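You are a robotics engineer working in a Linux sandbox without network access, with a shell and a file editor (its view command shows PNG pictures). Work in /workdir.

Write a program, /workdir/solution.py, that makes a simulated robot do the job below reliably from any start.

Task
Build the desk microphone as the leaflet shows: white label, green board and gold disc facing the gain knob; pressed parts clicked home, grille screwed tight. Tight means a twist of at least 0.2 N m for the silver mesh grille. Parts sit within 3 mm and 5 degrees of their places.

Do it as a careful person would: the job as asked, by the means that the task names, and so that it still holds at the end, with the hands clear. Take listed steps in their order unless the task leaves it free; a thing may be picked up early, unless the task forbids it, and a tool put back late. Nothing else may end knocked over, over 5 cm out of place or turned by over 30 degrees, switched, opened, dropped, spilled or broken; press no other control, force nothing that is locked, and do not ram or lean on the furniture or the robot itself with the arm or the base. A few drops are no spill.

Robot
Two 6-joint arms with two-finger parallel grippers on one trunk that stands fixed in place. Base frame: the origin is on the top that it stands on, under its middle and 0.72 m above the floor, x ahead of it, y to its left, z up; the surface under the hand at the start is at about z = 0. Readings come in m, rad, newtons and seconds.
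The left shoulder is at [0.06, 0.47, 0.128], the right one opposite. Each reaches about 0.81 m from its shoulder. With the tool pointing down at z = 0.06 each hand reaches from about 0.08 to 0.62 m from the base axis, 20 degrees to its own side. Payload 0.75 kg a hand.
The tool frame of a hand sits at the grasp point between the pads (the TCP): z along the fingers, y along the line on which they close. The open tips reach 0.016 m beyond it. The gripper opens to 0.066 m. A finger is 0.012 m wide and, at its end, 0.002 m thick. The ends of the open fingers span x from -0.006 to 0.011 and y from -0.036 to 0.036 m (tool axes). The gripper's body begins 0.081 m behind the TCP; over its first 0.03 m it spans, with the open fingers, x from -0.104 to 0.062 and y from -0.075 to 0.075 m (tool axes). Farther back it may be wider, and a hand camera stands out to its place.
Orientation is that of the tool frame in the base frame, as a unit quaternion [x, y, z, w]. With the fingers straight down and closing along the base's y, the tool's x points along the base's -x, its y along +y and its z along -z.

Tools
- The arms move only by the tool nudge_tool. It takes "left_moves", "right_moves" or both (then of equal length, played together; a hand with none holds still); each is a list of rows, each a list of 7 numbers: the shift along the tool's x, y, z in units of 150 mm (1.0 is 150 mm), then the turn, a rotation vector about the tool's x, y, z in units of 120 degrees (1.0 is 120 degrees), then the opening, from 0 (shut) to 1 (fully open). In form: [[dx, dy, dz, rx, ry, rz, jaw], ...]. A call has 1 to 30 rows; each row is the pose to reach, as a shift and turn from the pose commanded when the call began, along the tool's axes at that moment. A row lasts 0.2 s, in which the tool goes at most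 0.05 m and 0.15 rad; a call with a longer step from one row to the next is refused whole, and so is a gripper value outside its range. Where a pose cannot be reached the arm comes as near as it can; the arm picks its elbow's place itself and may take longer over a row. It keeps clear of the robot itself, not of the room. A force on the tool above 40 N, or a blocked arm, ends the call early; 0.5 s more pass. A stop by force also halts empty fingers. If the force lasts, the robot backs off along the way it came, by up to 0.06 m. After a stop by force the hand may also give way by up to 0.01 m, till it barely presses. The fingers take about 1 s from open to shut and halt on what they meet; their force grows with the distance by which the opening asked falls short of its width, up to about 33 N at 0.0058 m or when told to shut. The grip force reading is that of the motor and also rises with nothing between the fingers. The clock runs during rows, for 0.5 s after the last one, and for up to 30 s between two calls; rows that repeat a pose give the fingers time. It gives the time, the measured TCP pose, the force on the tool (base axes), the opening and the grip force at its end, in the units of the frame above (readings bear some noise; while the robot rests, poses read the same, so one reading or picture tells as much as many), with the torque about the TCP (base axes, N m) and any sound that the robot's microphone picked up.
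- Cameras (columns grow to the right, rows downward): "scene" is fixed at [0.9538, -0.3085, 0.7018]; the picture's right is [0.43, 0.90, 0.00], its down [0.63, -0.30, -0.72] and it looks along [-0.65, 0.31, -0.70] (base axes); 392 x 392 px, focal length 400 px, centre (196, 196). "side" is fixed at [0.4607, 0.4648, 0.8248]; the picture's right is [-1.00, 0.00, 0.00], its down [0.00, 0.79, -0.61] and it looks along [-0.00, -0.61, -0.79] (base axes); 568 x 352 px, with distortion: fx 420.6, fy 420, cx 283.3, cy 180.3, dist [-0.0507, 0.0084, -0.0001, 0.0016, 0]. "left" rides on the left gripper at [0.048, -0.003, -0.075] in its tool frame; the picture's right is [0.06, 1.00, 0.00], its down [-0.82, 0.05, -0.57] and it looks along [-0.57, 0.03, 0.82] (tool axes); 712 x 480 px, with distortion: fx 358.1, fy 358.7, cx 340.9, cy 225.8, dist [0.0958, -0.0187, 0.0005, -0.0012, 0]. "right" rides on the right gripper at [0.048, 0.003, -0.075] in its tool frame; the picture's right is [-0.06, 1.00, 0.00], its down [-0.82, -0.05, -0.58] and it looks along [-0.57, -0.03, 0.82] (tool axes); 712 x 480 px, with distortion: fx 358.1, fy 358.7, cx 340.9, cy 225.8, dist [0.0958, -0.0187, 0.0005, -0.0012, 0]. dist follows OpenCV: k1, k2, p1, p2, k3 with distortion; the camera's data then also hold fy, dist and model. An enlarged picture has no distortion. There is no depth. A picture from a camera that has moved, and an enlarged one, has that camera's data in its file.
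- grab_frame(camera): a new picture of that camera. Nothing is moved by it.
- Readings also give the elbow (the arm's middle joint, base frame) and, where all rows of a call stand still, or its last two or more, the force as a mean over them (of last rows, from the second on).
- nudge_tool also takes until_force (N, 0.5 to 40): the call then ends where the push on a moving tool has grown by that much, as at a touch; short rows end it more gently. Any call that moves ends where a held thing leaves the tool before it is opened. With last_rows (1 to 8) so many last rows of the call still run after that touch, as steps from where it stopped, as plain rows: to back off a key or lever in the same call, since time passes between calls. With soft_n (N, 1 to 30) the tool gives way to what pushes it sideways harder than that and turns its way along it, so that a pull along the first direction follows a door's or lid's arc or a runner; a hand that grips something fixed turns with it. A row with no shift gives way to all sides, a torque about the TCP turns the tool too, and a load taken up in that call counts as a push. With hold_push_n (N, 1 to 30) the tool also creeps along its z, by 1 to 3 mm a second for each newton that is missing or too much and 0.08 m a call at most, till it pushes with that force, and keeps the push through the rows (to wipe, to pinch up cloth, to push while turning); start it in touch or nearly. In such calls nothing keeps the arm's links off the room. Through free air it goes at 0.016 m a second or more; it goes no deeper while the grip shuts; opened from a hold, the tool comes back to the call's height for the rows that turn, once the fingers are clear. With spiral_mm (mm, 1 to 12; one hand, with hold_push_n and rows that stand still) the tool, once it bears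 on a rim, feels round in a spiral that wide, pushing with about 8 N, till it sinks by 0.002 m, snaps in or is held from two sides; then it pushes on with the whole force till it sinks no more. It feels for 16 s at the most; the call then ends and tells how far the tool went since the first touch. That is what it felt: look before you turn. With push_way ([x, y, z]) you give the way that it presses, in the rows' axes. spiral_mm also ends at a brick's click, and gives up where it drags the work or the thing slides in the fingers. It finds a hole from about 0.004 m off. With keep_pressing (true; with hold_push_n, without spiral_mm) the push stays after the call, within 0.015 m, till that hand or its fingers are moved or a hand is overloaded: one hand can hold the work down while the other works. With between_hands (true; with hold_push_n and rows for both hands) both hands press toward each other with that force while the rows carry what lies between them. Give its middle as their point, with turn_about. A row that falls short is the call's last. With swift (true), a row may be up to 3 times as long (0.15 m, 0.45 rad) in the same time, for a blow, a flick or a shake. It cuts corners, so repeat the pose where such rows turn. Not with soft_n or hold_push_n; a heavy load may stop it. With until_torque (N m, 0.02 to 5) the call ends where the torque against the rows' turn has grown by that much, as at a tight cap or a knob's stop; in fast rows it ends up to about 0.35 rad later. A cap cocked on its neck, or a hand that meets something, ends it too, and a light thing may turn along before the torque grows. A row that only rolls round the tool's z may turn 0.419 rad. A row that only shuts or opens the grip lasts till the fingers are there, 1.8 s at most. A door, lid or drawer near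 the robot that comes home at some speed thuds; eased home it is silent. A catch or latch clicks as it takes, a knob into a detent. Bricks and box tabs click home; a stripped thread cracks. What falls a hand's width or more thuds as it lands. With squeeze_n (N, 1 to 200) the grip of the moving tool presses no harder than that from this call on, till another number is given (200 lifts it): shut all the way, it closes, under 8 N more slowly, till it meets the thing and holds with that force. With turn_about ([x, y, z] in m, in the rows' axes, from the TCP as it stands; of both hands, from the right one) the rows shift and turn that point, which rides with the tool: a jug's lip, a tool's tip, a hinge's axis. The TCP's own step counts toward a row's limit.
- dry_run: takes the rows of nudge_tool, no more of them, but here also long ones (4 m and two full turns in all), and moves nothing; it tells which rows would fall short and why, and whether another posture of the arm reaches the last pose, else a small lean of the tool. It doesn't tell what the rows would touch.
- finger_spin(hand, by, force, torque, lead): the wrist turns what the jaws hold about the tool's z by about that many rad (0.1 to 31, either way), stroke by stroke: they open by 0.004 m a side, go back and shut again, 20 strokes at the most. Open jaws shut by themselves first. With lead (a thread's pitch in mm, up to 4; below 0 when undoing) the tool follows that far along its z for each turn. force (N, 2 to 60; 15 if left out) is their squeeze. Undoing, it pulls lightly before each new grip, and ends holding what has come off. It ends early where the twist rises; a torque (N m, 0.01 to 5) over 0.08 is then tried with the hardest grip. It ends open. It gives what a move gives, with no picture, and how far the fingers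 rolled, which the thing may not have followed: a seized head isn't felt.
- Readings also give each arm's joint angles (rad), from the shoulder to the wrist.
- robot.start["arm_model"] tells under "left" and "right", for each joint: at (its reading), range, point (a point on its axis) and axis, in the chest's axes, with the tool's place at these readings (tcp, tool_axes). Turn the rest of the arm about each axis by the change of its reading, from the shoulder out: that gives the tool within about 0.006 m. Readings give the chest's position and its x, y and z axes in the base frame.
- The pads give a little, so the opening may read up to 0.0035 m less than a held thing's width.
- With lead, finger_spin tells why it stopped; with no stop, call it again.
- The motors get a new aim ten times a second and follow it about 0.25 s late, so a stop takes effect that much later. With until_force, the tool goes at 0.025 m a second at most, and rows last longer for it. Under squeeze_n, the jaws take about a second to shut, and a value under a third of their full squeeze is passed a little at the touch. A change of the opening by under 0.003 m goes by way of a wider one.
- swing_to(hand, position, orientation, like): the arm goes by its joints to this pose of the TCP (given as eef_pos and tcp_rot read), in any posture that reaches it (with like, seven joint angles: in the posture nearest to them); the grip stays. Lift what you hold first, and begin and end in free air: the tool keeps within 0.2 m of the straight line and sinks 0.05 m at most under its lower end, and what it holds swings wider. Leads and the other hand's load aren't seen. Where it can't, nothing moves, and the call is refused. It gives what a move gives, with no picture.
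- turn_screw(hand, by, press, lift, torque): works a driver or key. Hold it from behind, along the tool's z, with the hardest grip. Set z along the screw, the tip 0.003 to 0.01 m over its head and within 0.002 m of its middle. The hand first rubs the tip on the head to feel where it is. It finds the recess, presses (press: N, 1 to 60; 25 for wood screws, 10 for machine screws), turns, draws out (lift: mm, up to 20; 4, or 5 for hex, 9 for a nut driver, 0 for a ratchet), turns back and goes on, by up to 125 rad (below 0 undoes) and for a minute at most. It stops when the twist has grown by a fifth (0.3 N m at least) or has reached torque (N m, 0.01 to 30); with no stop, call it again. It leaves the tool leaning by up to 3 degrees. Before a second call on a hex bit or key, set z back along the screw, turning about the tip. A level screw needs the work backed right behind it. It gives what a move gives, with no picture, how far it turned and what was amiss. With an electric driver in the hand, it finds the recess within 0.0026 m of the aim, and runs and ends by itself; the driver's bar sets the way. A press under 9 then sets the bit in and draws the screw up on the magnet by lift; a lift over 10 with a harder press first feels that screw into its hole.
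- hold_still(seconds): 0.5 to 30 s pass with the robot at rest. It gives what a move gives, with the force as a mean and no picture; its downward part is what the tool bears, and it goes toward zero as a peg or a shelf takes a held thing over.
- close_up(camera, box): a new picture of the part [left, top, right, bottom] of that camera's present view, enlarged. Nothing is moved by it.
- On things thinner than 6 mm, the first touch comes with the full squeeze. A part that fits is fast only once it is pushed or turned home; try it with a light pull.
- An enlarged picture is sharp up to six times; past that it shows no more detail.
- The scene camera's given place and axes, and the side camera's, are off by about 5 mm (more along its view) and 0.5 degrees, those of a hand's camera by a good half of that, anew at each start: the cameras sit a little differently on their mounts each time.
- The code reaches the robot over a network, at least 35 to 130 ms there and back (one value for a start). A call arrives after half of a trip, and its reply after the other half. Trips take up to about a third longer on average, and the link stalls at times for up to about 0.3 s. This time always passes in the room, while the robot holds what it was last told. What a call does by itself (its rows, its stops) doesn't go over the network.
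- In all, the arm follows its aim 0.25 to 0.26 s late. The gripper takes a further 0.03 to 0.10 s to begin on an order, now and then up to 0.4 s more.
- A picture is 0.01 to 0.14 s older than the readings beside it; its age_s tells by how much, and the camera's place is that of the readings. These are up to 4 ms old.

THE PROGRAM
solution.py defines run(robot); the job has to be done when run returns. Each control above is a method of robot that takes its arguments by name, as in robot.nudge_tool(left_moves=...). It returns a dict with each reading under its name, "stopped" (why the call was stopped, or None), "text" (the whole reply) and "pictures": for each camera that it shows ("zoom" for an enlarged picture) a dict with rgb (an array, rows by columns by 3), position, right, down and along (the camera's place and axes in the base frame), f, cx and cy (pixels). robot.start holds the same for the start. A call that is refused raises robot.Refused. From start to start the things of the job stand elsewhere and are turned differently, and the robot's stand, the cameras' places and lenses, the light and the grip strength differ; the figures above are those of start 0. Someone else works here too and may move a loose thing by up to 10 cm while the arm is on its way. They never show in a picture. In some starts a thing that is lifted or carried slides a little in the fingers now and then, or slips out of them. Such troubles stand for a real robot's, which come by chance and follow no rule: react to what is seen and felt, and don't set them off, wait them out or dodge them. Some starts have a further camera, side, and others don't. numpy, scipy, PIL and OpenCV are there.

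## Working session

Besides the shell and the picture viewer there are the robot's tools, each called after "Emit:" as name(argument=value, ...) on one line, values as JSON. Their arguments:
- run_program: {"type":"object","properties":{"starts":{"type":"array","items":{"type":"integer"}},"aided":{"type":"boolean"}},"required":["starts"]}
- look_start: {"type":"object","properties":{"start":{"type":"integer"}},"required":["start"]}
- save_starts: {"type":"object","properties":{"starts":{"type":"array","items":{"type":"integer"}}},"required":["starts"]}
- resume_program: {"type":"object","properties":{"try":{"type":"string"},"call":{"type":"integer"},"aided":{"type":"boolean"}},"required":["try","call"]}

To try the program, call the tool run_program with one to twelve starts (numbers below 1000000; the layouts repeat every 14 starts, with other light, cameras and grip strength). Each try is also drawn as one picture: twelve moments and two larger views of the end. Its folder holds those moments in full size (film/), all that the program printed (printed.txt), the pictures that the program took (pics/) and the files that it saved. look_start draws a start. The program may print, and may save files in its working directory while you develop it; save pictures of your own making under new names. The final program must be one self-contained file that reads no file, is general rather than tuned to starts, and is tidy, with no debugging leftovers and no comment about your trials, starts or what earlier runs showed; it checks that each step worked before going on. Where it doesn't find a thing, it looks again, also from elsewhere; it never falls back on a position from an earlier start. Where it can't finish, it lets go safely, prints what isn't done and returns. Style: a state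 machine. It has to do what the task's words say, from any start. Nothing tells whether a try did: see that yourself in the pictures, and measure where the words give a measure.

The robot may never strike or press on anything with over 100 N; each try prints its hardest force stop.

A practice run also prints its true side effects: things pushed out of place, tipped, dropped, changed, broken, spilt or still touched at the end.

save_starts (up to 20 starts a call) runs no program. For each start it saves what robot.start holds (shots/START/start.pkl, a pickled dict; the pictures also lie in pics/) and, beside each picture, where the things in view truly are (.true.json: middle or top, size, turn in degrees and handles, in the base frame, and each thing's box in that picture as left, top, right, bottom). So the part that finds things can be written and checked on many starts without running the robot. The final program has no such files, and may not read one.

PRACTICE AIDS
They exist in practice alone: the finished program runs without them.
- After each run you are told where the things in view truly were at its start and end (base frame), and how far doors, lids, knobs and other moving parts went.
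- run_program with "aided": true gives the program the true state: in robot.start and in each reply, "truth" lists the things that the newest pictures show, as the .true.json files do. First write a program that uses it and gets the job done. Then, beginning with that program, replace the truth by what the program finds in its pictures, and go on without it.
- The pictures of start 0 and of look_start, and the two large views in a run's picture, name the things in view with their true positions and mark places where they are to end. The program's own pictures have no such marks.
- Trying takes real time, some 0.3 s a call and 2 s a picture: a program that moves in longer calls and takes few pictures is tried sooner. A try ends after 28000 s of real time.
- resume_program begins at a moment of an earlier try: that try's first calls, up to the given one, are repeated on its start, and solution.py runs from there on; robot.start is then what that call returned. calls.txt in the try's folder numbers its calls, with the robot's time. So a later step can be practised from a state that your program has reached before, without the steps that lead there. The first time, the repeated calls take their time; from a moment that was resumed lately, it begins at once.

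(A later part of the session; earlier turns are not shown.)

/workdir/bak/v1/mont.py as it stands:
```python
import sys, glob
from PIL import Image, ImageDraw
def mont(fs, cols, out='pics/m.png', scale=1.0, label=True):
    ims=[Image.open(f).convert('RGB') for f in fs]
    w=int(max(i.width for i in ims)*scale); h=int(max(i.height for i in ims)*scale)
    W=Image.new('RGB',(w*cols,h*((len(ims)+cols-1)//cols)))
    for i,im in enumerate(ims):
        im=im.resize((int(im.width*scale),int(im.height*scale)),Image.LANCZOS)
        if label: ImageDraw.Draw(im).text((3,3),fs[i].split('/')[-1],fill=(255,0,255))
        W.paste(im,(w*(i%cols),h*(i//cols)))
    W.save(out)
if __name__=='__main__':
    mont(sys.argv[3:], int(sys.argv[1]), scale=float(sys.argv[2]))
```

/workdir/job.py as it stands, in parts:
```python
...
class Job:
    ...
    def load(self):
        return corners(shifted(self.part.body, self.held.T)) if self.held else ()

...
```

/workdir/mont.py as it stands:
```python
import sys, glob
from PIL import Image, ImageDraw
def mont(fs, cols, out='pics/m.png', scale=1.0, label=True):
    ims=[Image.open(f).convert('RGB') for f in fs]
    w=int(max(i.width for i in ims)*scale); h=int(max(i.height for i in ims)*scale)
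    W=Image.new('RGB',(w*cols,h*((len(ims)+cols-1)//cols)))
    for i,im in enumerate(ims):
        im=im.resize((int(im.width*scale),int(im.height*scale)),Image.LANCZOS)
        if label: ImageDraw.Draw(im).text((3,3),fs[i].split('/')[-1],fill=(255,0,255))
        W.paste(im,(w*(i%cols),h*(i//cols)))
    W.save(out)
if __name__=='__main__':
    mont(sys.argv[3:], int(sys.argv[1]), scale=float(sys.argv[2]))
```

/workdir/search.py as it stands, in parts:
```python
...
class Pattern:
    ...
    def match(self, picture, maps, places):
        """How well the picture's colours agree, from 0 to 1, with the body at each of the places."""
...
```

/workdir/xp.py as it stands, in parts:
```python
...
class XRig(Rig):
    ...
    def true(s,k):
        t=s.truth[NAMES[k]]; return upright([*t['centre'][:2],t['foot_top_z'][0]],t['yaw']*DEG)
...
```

```bash
cd /workdir && R=runs/029_start0/o; python3 mont.py 2 0.85 $R/0322_184*.jpg $R/0325_186*.jpg $R/0327_187*.jpg $R/0333_192*.jpg && sed -n 239,290p runs/029_start13/log.txt | cut -c1-200; sed -n 52,68p runs/029_start0/log.txt | cut -c1-200
```

```text
225 t317 STATE choose ['ring'] right
225 t317 STATE approach ['ring'] right
    227 discover s0.71 n520 d 0.7 -0.6 0.5 0.1 -0.0 -0.1
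227 t323 STATE grasp ['ring'] right
    229 follow_up s0.69 n660 d 0.0 -0.3 -0.4 -0.0 0.0 0.0
    231 follow_up s0.68 n716 d -0.2 -0.3 0.0 -0.0 0.0 0.0
    236 follow_up s0.66 n759 d 0.1 -0.1 0.1 0.0 -0.0 -0.0
    239 refit_held s0.77 n724 d 0.8 0.7 -0.3 0.1 0.0 -0.0
    239 refit_held s0.77 n724 d 0.8 0.7 -0.3 0.1 0.0 -0.0
239 t336 STATE carry ['ring'] right
    241 refit_held s0.11 n728 d -0.1 -0.2 -0.4 1.9 -0.5 0.0
    241 refit_held s0.74 n699 d -0.3 -0.6 -5.5 -3.1 1.6 -0.0
    242 discover s0.61 n547 d -1.5 -0.0 -0.0 -0.3 0.1 -0.1
    244 refit_held s0.76 n532 d 0.0 0.0 -0.0 0.1 -0.0 0.0
    244 measure s0.59 n291 d -0.1 0.5 -0.6 0.1 0.2 -0.0
  REL -0.1 0.5 28.4 -0.1 -1.3 0.0 c0 F [ 0. -0.  3.] w 0.0472 true z 28 xy [0. 0.] tilt 1
244 t345 STATE align ['ring'] right
    247 refit_held s0.76 n543 d -0.0 -0.0 -0.0 -0.0 0.0 0.0
    247 measure s0.56 n328 d 0.1 0.0 0.2 0.1 -0.0 0.0
  REL -1.9 0.8 27.0 0.4 -0.5 0.0 c0 F [-2. -0. -0.] w 0.0472 true z 27 xy [-2.  1.] tilt 1
    250 refit_held s0.76 n546 d 0.0 0.0 0.0 0.0 -0.0 -0.0
    250 measure s0.55 n328 d 0.0 0.1 -0.1 0.0 0.0 -0.0
  REL -1.7 0.5 27.0 0.4 -0.6 0.0 c0 F [-0. -1. -1.] w 0.0472 true z 27 xy [-1.  0.] tilt 1
    253 refit_held s0.77 n543 d -0.0 0.0 -0.0 0.0 0.0 0.0
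    253 measure s0.57 n321 d 0.1 -0.1 -0.1 -0.0 0.0 0.0
  REL -1.5 0.6 27.1 0.4 -0.6 0.0 c0 F [-0.  0.  1.] w 0.0472 true z 27 xy [-1.  0.] tilt 1
253 t354 STATE enter ['ring'] right
    255 refit_held s0.69 n442 d -0.0 -0.0 -0.0 -0.1 0.0 0.0
    255 measure s0.50 n339 d -0.2 -0.0 -0.1 -0.1 0.0 0.1
  REL 0.4 0.5 13.7 -0.2 0.6 0.0 c0 F [-2. -6. -0.] w 0.0472 true z 13 xy [1. 1.] tilt 1
255 t358 STATE press ['ring'] right
    257 refit_held s0.75 n416 d -0.0 -0.1 0.1 -0.0 0.0 0.0
    257 measure s0.56 n322 d 0.3 -0.4 0.1 0.5 -0.4 0.0
  REL -0.2 -0.2 7.0 -0.2 -0.4 0.0 c0 F [ 1. -2. -2.] w 0.0472 true z 7 xy [-1. -1.] tilt 1
    259 refit_held s0.69 n280 d 0.0 0.1 -0.1 -0.0 -0.0 0.0
    259 measure s0.52 n283 d 0.2 0.5 -0.2 -0.4 0.3 -0.0
  REL -0.6 -0.3 1.9 -0.2 -0.3 0.0 c0 F [-1. -3. -0.] w 0.0472 true z 2 xy [-1. -1.] tilt 0
    261 refit_held s0.63 n273 d 0.1 0.0 -0.1 0.1 -0.0 -0.0
    261 measure s0.55 n276 d 0.1 -0.2 0.2 -0.0 0.0 -0.0
  REL -0.7 -0.1 0.0 -0.1 0.0 0.0 c0 F [ 0. -1.  5.] w 0.0472 true z -0 xy [-1. -1.] tilt 0
261 t365 STATE release ['ring'] right
      TRUTH 264 gold trim ring [0.273, -0.016, 0.154] -> [0.267, -0.033, 0.18] yaw 34.0 33.0 tilt 2
264 t371 STATE inspect ['ring'] right
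      TRUTH 265 gold trim ring [0.267, -0.033, 0.18] -> [0.241, -0.093, 0.209] yaw 33.0 34.0 tilt 2
    266 discover s0.40 n852 d 0.8 1.2 -0.4 -0.2 0.2 0.9
    267 sight_on_stand s0.26 n361 d 0.0 -0.1 -0.0 0.0 -0.0 -0.0
    267 sight_on_stand s0.27 n278 d -0.0 -0.2 -9.5 0.6 -0.3 -0.0
267 t374 STATE advance ['ring'] right
267 t374 STATE choose ['capsule'] right
      TRUTH 268 gold trim ring [0.241, -0.093, 0.209] -> [0.36, -0.474, 0.336] yaw 34.0 -34.0 tilt 7
    270 calibrate s0.66 n309 d -1.1 -1.4 2.3 -0.3 0.1 -0.2
    271 discover s0.47 n499 d -13.0 19.0 -8.6 1.4 4.8 2.9
    69 sight_on_stand s0.51 n156 d 0.9 -0.8 1.5 1.0 0.7 0.0
69 t86 STATE advance ['knob'] right
69 t86 STATE choose ['mount'] right
69 t86 STATE approach ['mount'] right
    72 discover s0.63 n797 d 0.5 -1.1 1.1 -0.1 -0.2 -0.4
72 t94 STATE grasp ['mount'] right
    74 follow_up s0.63 n978 d 0.3 -0.0 -0.0 0.0 0.0 0.0
    76 follow_up s0.61 n993 d 0.3 -0.4 -0.4 -0.0 0.0 -0.0
    78 follow_up s0.60 n939 d -0.1 0.0 0.3 0.0 0.0 -0.1
      SAID 80 stopped in row 7 (right hand): the held thing left the tool; the commanded pose is now the measured one
  SETBACK the right arm was stopped on its way
80 t105 STATE recover ['mount'] right
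83 t110 STATE choose ['mount'] right
83 t110 STATE search ['mount'] right
    98 identify s0.63 n511 d 2.1 1.7 -0.2 0.0 -0.1 -0.1
98 t115 STATE choose ['mount'] right
98 t115 STATE approach ['mount'] right
```

View /workdir/pics/m.png

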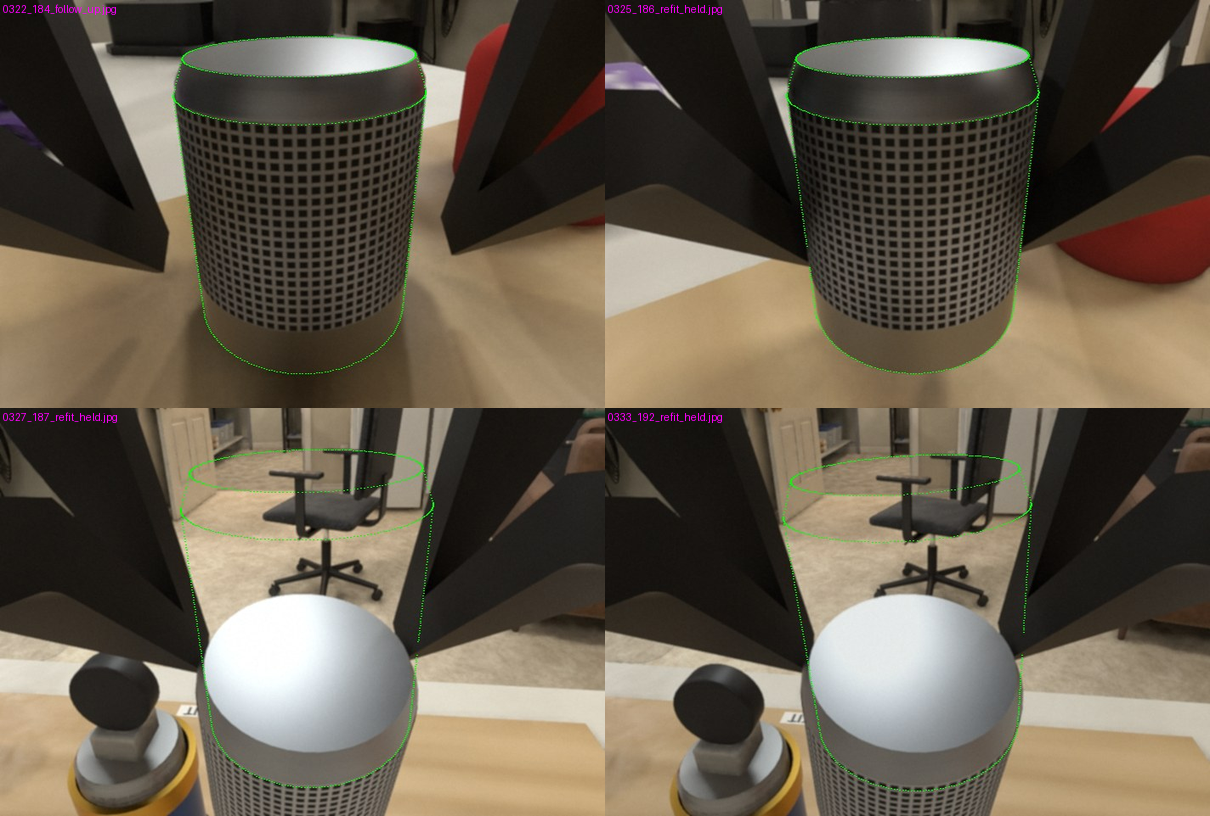

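```bash
cd /workdir && R=runs/029_start13/o; ls $R | grep jpg | awk -F_ '$1>=239 && $1<=272' | tr '\n' ' '; sed -n 258,270p runs/029_start13/calls.txt | cut -c1-200; python3 mont.py 3 0.6 $(ls $R/0239_*.jpg | tail -1) $(ls $R/0241_*.jpg | tail -1) $(ls $R/0261_*held.jpg | tail -1) $R/0266*.jpg $(ls $R/0267_*.jpg | tail -1) $R/0270*.jpg
```

```text
0239_144_refit_held.jpg 0239_145_refit_held.jpg 0241_146_refit_held.jpg 0241_147_refit_held.jpg 0242_148_discover.jpg 0244_149_refit_held.jpg 0244_150_measure.jpg 0247_151_refit_held.jpg 0247_152_measure.jpg 0250_153_refit_held.jpg 0250_154_measure.jpg 0253_155_refit_held.jpg 0253_156_measure.jpg 0255_157_refit_held.jpg 0255_158_measure.jpg 0257_159_refit_held.jpg 0257_160_measure.jpg 0259_161_refit_held.jpg 0259_162_measure.jpg 0261_163_refit_held.jpg 0261_164_measure.jpg 0266_165_discover.jpg 0267_166_sight_on_stand.jpg 0267_167_sight_on_stand.jpg 0270_168_calibrate.jpg 0271_169_discover.jpg 258 362.7 s nudge_tool
259 362.8 s close_up
260 365.2 s nudge_tool
261 365.4 s close_up
262 367.4 s nudge_tool
263 368.6 s nudge_tool
264 370.8 s nudge_tool
265 373.5 s nudge_tool
266 373.6 s close_up
267 374.2 s close_up
268 379.0 s nudge_tool
269 383.5 s nudge_tool
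270 383.6 s close_up
```

View /workdir/pics/m.png

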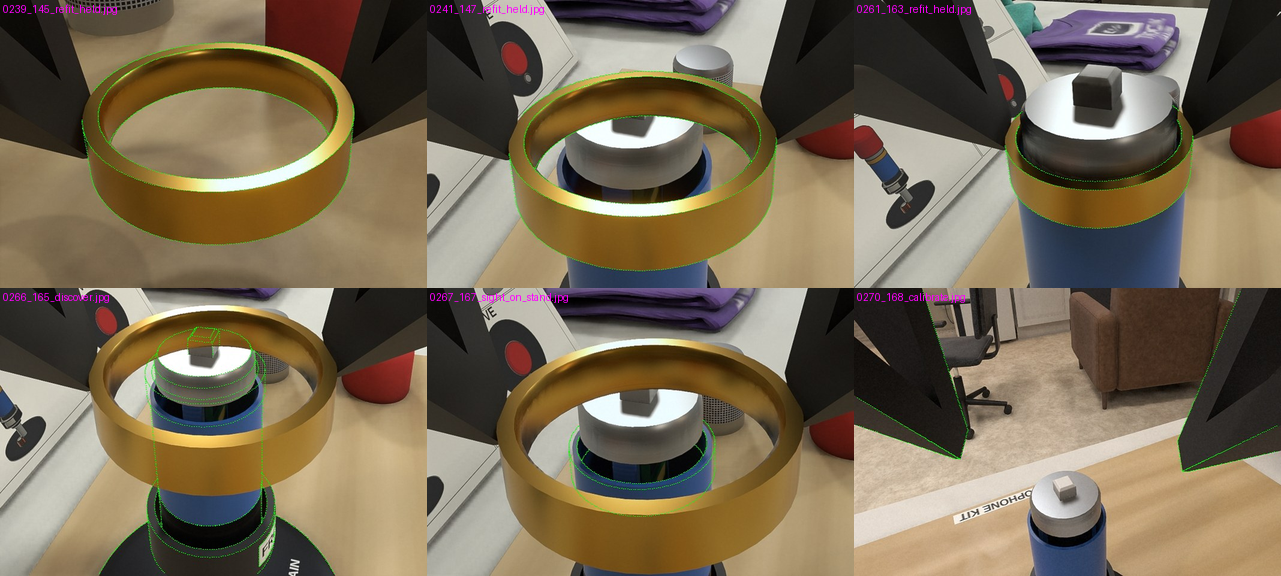

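```bash
cd /workdir && cat > stats.py <<'EOF'
import sys,re,collections,numpy as np
D=collections.defaultdict(list)
for f in sys.argv[1:]:
    part=state=None; last=None
    for l in open(f):
        m=re.match(r"\d+ t\d+ STATE (\w+) \[(.*)\]",l)
        if m: state,part=m.group(1),m.group(2).strip("'"); continue
        m=re.match(r"\s+(\d+) (\w+) s([\d.]+) n(\d+)",l)
        if m:
            who=m.group(2)
            if who=='discover': who+='_'+state[:4]
            if who=='sight_on_stand': who='sos2' if last==(m.group(1),'sos1') or last==(m.group(1),'sos2') else 'sos1'
            if who=='refit_held' and last==(m.group(1),who): D[part,who][-1]=max(D[part,who][-1],float(m.group(3)))
            else: D[part,who].append(float(m.group(3)))
            last=(m.group(1),who)
parts='knob mount chassis tube ring capsule grille foam'.split()
for who in sorted({k[1] for k in D}):
    print('%-14s'%who,' | '.join('%-14s'%('%.2f %.2f n%d'%(min(D[p,who]),np.median(D[p,who]),len(D[p,who])) if D[p,who] else '') for p in parts))
EOF
python3 stats.py runs/029_start*/log.txt; grep "REL\|STATE" runs/029_start13/log.txt | cut -c1-130 | sed -n 1,75p
```

```text
calibrate      0.74 0.76 n2   |                |                |                | 0.80 0.80 n1   | 0.66 0.66 n1   |                |               
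discover_appr  0.48 0.51 n2   | 0.62 0.63 n3   | 0.56 0.58 n2   | 0.11 0.69 n5   | 0.58 0.65 n2   | 0.71 0.72 n2   | 0.53 0.58 n2   | 0.79 0.79 n1  
discover_carr  0.58 0.69 n2   | 0.64 0.70 n2   | 0.54 0.56 n2   | 0.59 0.59 n2   | 0.54 0.57 n2   | 0.50 0.53 n2   | 0.39 0.41 n2   | 0.45 0.45 n1  
discover_choo  0.74 0.76 n2   |                |                |                | 0.62 0.62 n1   | 0.47 0.47 n1   |                |               
discover_insp  0.62 0.65 n2   | 0.59 0.60 n2   | 0.56 0.56 n2   | 0.55 0.57 n2   | 0.40 0.51 n2   | 0.52 0.54 n2   | 0.11 0.24 n14  | 0.67 0.67 n1  
discover_scre                 |                |                |                |                |                | 0.55 0.55 n1   |               
follow_up      0.44 0.47 n6   | 0.59 0.62 n9   | 0.54 0.57 n6   | 0.05 0.67 n7   | 0.58 0.63 n6   | 0.63 0.67 n6   | 0.49 0.55 n9   | 0.69 0.71 n3  
identify       0.00 0.48 n24  | 0.63 0.63 n1   |                |                |                |                | 0.45 0.45 n5   |               
measure        0.62 0.64 n13  | 0.68 0.74 n21  | 0.71 0.73 n10  | 0.46 0.54 n23  | 0.50 0.54 n17  | 0.35 0.40 n13  | 0.21 0.42 n8   | 0.26 0.62 n10 
refit_held     0.45 0.61 n17  | 0.56 0.62 n25  | 0.52 0.55 n14  | 0.53 0.63 n27  | 0.63 0.75 n21  | 0.59 0.64 n17  | 0.16 0.55 n14  | 0.69 0.74 n12 
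sos1           0.62 0.69 n2   | 0.72 0.74 n2   | 0.60 0.62 n2   | 0.55 0.58 n2   | 0.26 0.39 n2   | 0.32 0.41 n2   | 0.51 0.54 n2   | 0.46 0.46 n1  
sos2           0.51 0.57 n2   | 0.61 0.63 n2   | 0.51 0.54 n2   | 0.64 0.69 n2   | 0.27 0.49 n2   | 0.75 0.77 n2   | 0.58 0.62 n2   | 0.85 0.85 n1  
0 t0 STATE search ['knob'] None
24 t10 STATE choose ['knob'] None
27 t38 STATE approach ['knob'] right
30 t46 STATE grasp ['knob'] right
41 t58 STATE carry ['knob'] right
  REL 0.1 0.7 11.3 -0.1 -0.3 0.0 c0 F [-5. -7. -2.] w 0.0169 true z 10 xy [-1.  2.] tilt 2
46 t66 STATE align ['knob'] right
  REL -0.3 -0.4 10.8 -0.3 -0.2 0.0 c0 F [ 0.  1. -1.] w 0.0169 true z 10 xy [-1.  0.] tilt 2
  REL -0.0 -0.7 9.8 -0.3 -0.4 0.0 c0 F [-0. -0. -0.] w 0.0169 true z 9 xy [-1.  0.] tilt 2
  REL -0.1 -0.5 9.9 -0.4 -0.3 0.0 c0 F [3. 4. 1.] w 0.0169 true z 9 xy [-1.  0.] tilt 2
59 t78 STATE enter ['knob'] right
  REL -1.4 -1.3 7.2 -0.7 0.1 0.0 c0 F [-1.  1.  5.] w 0.0169 true z 6 xy [-1. -0.] tilt 2
61 t80 STATE align ['knob'] right
  REL 0.8 0.7 11.6 -0.3 -0.5 0.0 c1 F [4. 6. 0.] w 0.0169 true z 10 xy [1. 2.] tilt 2
63 t82 STATE enter ['knob'] right
  REL -0.7 0.1 6.7 -0.4 0.0 0.0 c1 F [-3. -4.  3.] w 0.0169 true z 6 xy [-1.  1.] tilt 2
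  REL -0.8 -0.7 4.5 -0.3 -0.1 0.0 c1 F [-4. -4.  2.] w 0.0169 true z 4 xy [-1. -0.] tilt 2
  REL -0.4 -0.6 0.5 -0.4 0.1 0.0 c1 F [-1.  1.  4.] w 0.0169 true z -1 xy [-1.  0.] tilt 2
69 t88 STATE press ['knob'] right
69 t88 STATE release ['knob'] right
72 t95 STATE inspect ['knob'] right
75 t97 STATE advance ['knob'] right
75 t97 STATE choose ['mount'] right
75 t97 STATE approach ['mount'] right
77 t102 STATE grasp ['mount'] right
87 t114 STATE carry ['mount'] right
  REL -1.3 -0.8 16.5 -0.1 -0.7 0.4 c0 F [-6. -7. -2.] w 0.0569 true z 16 xy [-2. -1.] tilt 1
92 t123 STATE align ['mount'] right
  REL -0.7 -0.9 14.5 -0.2 -0.8 -0.1 c0 F [-0. -1. -0.] w 0.0569 true z 14 xy [-1. -1.] tilt 1
  REL -0.6 -0.3 16.8 0.0 -0.8 0.2 c0 F [-2. -2. -3.] w 0.0569 true z 16 xy [-1.  0.] tilt 1
  REL -1.1 -0.9 16.6 -0.1 -0.7 0.4 c0 F [-4. -6. -1.] w 0.0569 true z 16 xy [-2. -1.] tilt 1
103 t134 STATE enter ['mount'] right
  REL -1.4 -1.2 8.8 -0.3 -0.2 0.2 c0 F [-4. -6.  4.] w 0.0569 true z 8 xy [-1. -1.] tilt 0
105 t137 STATE align ['mount'] right
  REL 0.5 -1.3 15.9 -0.1 -0.8 0.2 c1 F [ 6.  7. -0.] w 0.0569 true z 15 xy [-0. -1.] tilt 1
  REL -0.8 -0.3 16.2 0.3 -0.5 0.1 c1 F [ 1.  1. -1.] w 0.0569 true z 15 xy [-1.  0.] tilt 1
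  REL -0.5 -0.2 16.1 0.3 -0.5 0.0 c1 F [4. 3. 1.] w 0.0569 true z 15 xy [-1.  0.] tilt 1
  REL -0.5 -0.7 15.4 0.2 -0.4 -0.4 c1 F [-3. -4. -2.] w 0.0569 true z 15 xy [-1. -1.] tilt 0
118 t151 STATE enter ['mount'] right
  REL -1.4 -0.9 8.9 -0.0 0.4 -0.2 c1 F [-4. -6.  3.] w 0.0569 true z 8 xy [-1. -1.] tilt 0
  REL -1.1 -0.8 8.5 -0.2 0.3 -0.1 c1 F [0. 1. 4.] w 0.0569 true z 8 xy [-1. -1.] tilt 0
  REL -0.3 0.2 6.0 -0.3 -0.2 0.1 c1 F [1. 4. 4.] w 0.0569 true z 5 xy [-1. -1.] tilt 0
124 t159 STATE press ['mount'] right
  REL -0.3 0.1 1.6 -0.4 0.2 0.2 c1 F [-3. -3.  3.] w 0.0569 true z 1 xy [0. 0.] tilt 0
  REL 0.0 0.3 0.5 -0.4 -0.0 0.3 c1 F [5. 9. 9.] w 0.0569 true z 0 xy [0. 0.] tilt 0
128 t164 STATE release ['mount'] right
131 t170 STATE inspect ['mount'] right
134 t173 STATE advance ['mount'] right
134 t173 STATE choose ['chassis'] right
134 t173 STATE approach ['chassis'] right
136 t180 STATE grasp ['chassis'] right
146 t191 STATE carry ['chassis'] right
  REL -2.7 -0.4 12.8 0.0 0.2 0.1 c0 F [-1. -1. -2.] w 0.0389 true z 13 xy [-3.  0.] tilt 0
151 t201 STATE align ['chassis'] right
  REL -0.3 -0.6 15.8 0.0 -0.4 0.2 c0 F [ 2.  4. -0.] w 0.0389 true z 16 xy [-1. -1.] tilt 0
  REL -0.3 0.7 15.2 0.3 -0.5 0.1 c0 F [ 0. -1.  0.] w 0.0389 true z 15 xy [-1.  1.] tilt 0
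158 t208 STATE enter ['chassis'] right
  REL -0.0 -0.3 7.6 -0.2 0.2 0.1 c0 F [-1. -1.  0.] w 0.0389 true z 8 xy [0. 0.] tilt 1
160 t211 STATE press ['chassis'] right
  REL -0.1 0.3 0.8 -0.1 0.6 0.1 c0 F [-2. -6.  1.] w 0.0389 true z 1 xy [1. 1.] tilt 1
  REL 0.2 0.1 -0.2 0.1 -0.4 0.0 c0 F [ 4.  6. 14.] w 0.0389 true z -0 xy [-1.  1.] tilt 0
164 t215 STATE release ['chassis'] right
167 t221 STATE inspect ['chassis'] right
170 t224 STATE advance ['chassis'] right
170 t224 STATE choose ['tube'] right
170 t224 STATE approach ['tube'] right
173 t233 STATE grasp ['tube'] right
175 t236 STATE recover ['tube'] right
176 t238 STATE choose ['tube'] right
176 t238 STATE approach ['tube'] right
179 t241 STATE choose ['tube'] right
179 t241 STATE approach ['tube'] right
183 t257 STATE grasp ['tube'] right
193 t268 STATE carry ['tube'] right
  REL -1.4 -1.9 76.4 -0.2 -0.7 0.0 c0 F [-0.  1.  1.] w 0.0454 true z 76 xy [-1. -1.] tilt 1
```

```bash
cd /workdir && cat > t26.py <<'EOF'
import sys,glob,pickle,devrun
last=None
for f in sorted(glob.glob('runs/%s/st/*.pkl'%sys.argv[1])):
    j,s,g=pickle.load(open(f,'rb')); t=g['truth']
    row=[(t[n]['centre'][:2],t[n]['yaw']) for n in ('microphone desk stand','microphone kit board')]
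    if row!=last: print(f[-8:-4],s,j.todo[:1],row)
    last=row
EOF
python3 t26.py 029_start13; python3 t26.py 029_start0; sed -n 360,392p runs/029_start13/log.txt | cut -c1-150; python3 -c "
import json;print(json.dumps(json.load(open('shots/0/pics/000_scene.true.json')))[:900])"; ls shots/0/pics
```

```text
0024 choose ['knob'] [([0.274, -0.014], 48.0), ([0.303, -0.041], 48.0)]
0072 inspect ['knob'] [([0.274, -0.014], 47.0), ([0.303, -0.041], 48.0)]
0131 inspect ['mount'] [([0.274, -0.015], 48.0), ([0.303, -0.041], 48.0)]
0167 inspect ['chassis'] [([0.274, -0.015], 47.0), ([0.303, -0.041], 48.0)]
0217 press ['tube'] [([0.273, -0.015], 48.0), ([0.303, -0.041], 48.0)]
0222 inspect ['tube'] [([0.273, -0.015], 48.0), ([0.303, -0.042], 48.0)]
0239 carry ['ring'] [([0.273, -0.015], 48.0), ([0.303, -0.041], 48.0)]
0264 inspect ['ring'] [([0.273, -0.015], 47.0), ([0.303, -0.042], 48.0)]
0302 inspect ['capsule'] [([0.273, -0.016], 47.0), ([0.303, -0.042], 48.0)]
0416 inspect ['grille'] [([0.274, -0.019], 44.0), ([0.303, -0.042], 48.0)]
0030 choose ['knob'] [([0.36, -0.074], 136.0), ([0.388, -0.045], 136.0)]
0218 inspect ['tube'] [([0.36, -0.073], 136.0), ([0.388, -0.045], 136.0)]
0263 inspect ['ring'] [([0.36, -0.074], 136.0), ([0.388, -0.045], 136.0)]
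  REL -0.4 -0.2 12.3 -0.5 0.4 0.0 c0 F [ 4. -7.  1.] w 0.0454 true z 13 xy [0. 0.] tilt 0
342 t480 STATE enter ['grille'] left
    344 refit_held s0.52 n465 d 0.2 -0.3 -0.0 -1.1 -0.6 0.0
    344 measure s0.37 n117 d 0.4 -0.5 1.1 -0.1 -0.2 -0.0
  REL -0.1 -0.2 1.6 -0.5 0.2 0.0 c0 F [-4.  9. -1.] w 0.0454 true z 3 xy [0. 0.] tilt 0
344 t483 STATE press ['grille'] left
    346 refit_held s0.52 n465 d 0.1 -0.2 0.1 -0.5 -0.3 0.0
    346 measure s0.38 n117 d -0.1 -0.1 -0.0 -0.2 -0.1 -0.0
  REL -0.1 -0.3 1.4 -0.5 0.2 0.0 c0 F [-3.  6.  2.] w 0.0454 true z 3 xy [0. 0.] tilt 0
346 t486 STATE release ['grille'] left
349 t492 STATE inspect ['grille'] left
    351 discover s0.54 n644 d 1.0 -1.5 -1.2 0.2 0.2 0.1
    352 sight_on_stand s0.51 n162 d 0.3 -0.3 0.8 0.3 0.2 -0.0
    352 sight_on_stand s0.58 n350 d 0.0 -0.2 -1.2 -0.8 -0.5 0.0
352 t495 STATE screw ['grille'] left
      TRUTH 353 folded purple t-shirt [0.502, 0.461, 0.031] -> [0.503, 0.453, 0.01] yaw 46.0 44.0 tilt 0
      TRUTH 354 gold trim ring [0.36, -0.474, 0.336] -> [0.349, -0.472, -0.715] yaw -34.0 125.0 tilt 180
      SAID 354 heard: thud, thud
    355 discover s0.55 n726 d -0.7 0.1 -1.3 -0.2 0.1 0.9
    357 follow_up s0.57 n923 d -0.7 -1.1 0.0 0.0 -0.2 -0.9
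    359 follow_up s0.56 n813 d 0.1 0.1 0.3 -0.0 0.0 -0.1
    363 follow_up s0.56 n791 d 0.0 -0.0 -0.1 -0.1 0.0 -0.0
364 t519 STATE turn ['grille'] right
      SAID 397 stopped in row 30 (right hand): the torque grew by the amount asked; the commanded pose is now the measured one
416 t660 STATE inspect ['grille'] right
    418 discover s0.59 n717 d 0.7 -2.7 -0.4 -0.2 0.1 0.7
    419 sight_on_stand s0.57 n246 d 0.1 -0.0 1.0 -0.2 0.2 -0.0
    419 sight_on_stand s0.67 n292 d 0.1 0.3 -1.2 0.7 -0.4 -0.0
419 t662 STATE advance ['grille'] right
419 t662 STATE choose ['foam'] right
420 t669 STATE approach ['foam'] left
      TRUTH 421 folded purple t-shirt [0.503, 0.453, 0.01] -> [0.502, 0.461, 0.031] yaw 44.0 46.0 tilt 0
    422 discover s0.79 n240 d 1.1 -1.6 1.0 -0.2 0.2 0.0
{"time_s": 0.0, "things": [{"name": "microphone desk stand", "centre": [0.36, -0.074, 0.037], "size": [0.132, 0.132, 0.06], "yaw": 136.0, "tilt": 0, "foot_top_z": [0.007, 0.067], "box": [154, 197, 211, 241]}, {"name": "blue body tube", "centre": [0.584, -0.18, 0.032], "size": [0.047, 0.047, 0.05], "yaw": 136.0, "tilt": 0, "foot_top_z": [0.007, 0.057], "box": [165, 291, 191, 327]}, {"name": "gold trim ring", "centre": [0.315, 0.081, 0.012], "size": [0.049, 0.049, 0.01], "yaw": 136.0, "tilt": 0, "foot_top_z": [0.007, 0.017], "box": [222, 179, 241, 195]}, {"name": "red foam windscreen", "centre": [0.247, 0.148, 0.036], "size": [0.058, 0.058, 0.057], "yaw": 136.0, "tilt": 0, "foot_top_z": [0.007, 0.064], "box": [230, 145, 253, 173]}, {"name": "orange gain knob", "centre": [0.509, -0.107, 0.014], "size": [0.018, 0.018, 0.014], "yaw": 136.0, "tilt": 0, "foot_top_z": [0.007, 0.021], "box": [192
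000_left.json
000_left.png
000_left.true.json
000_right.json
000_right.png
000_right.true.json
000_scene.json
000_scene.png
000_scene.true.json
000_side.json
000_side.png
000_side.true.json
```

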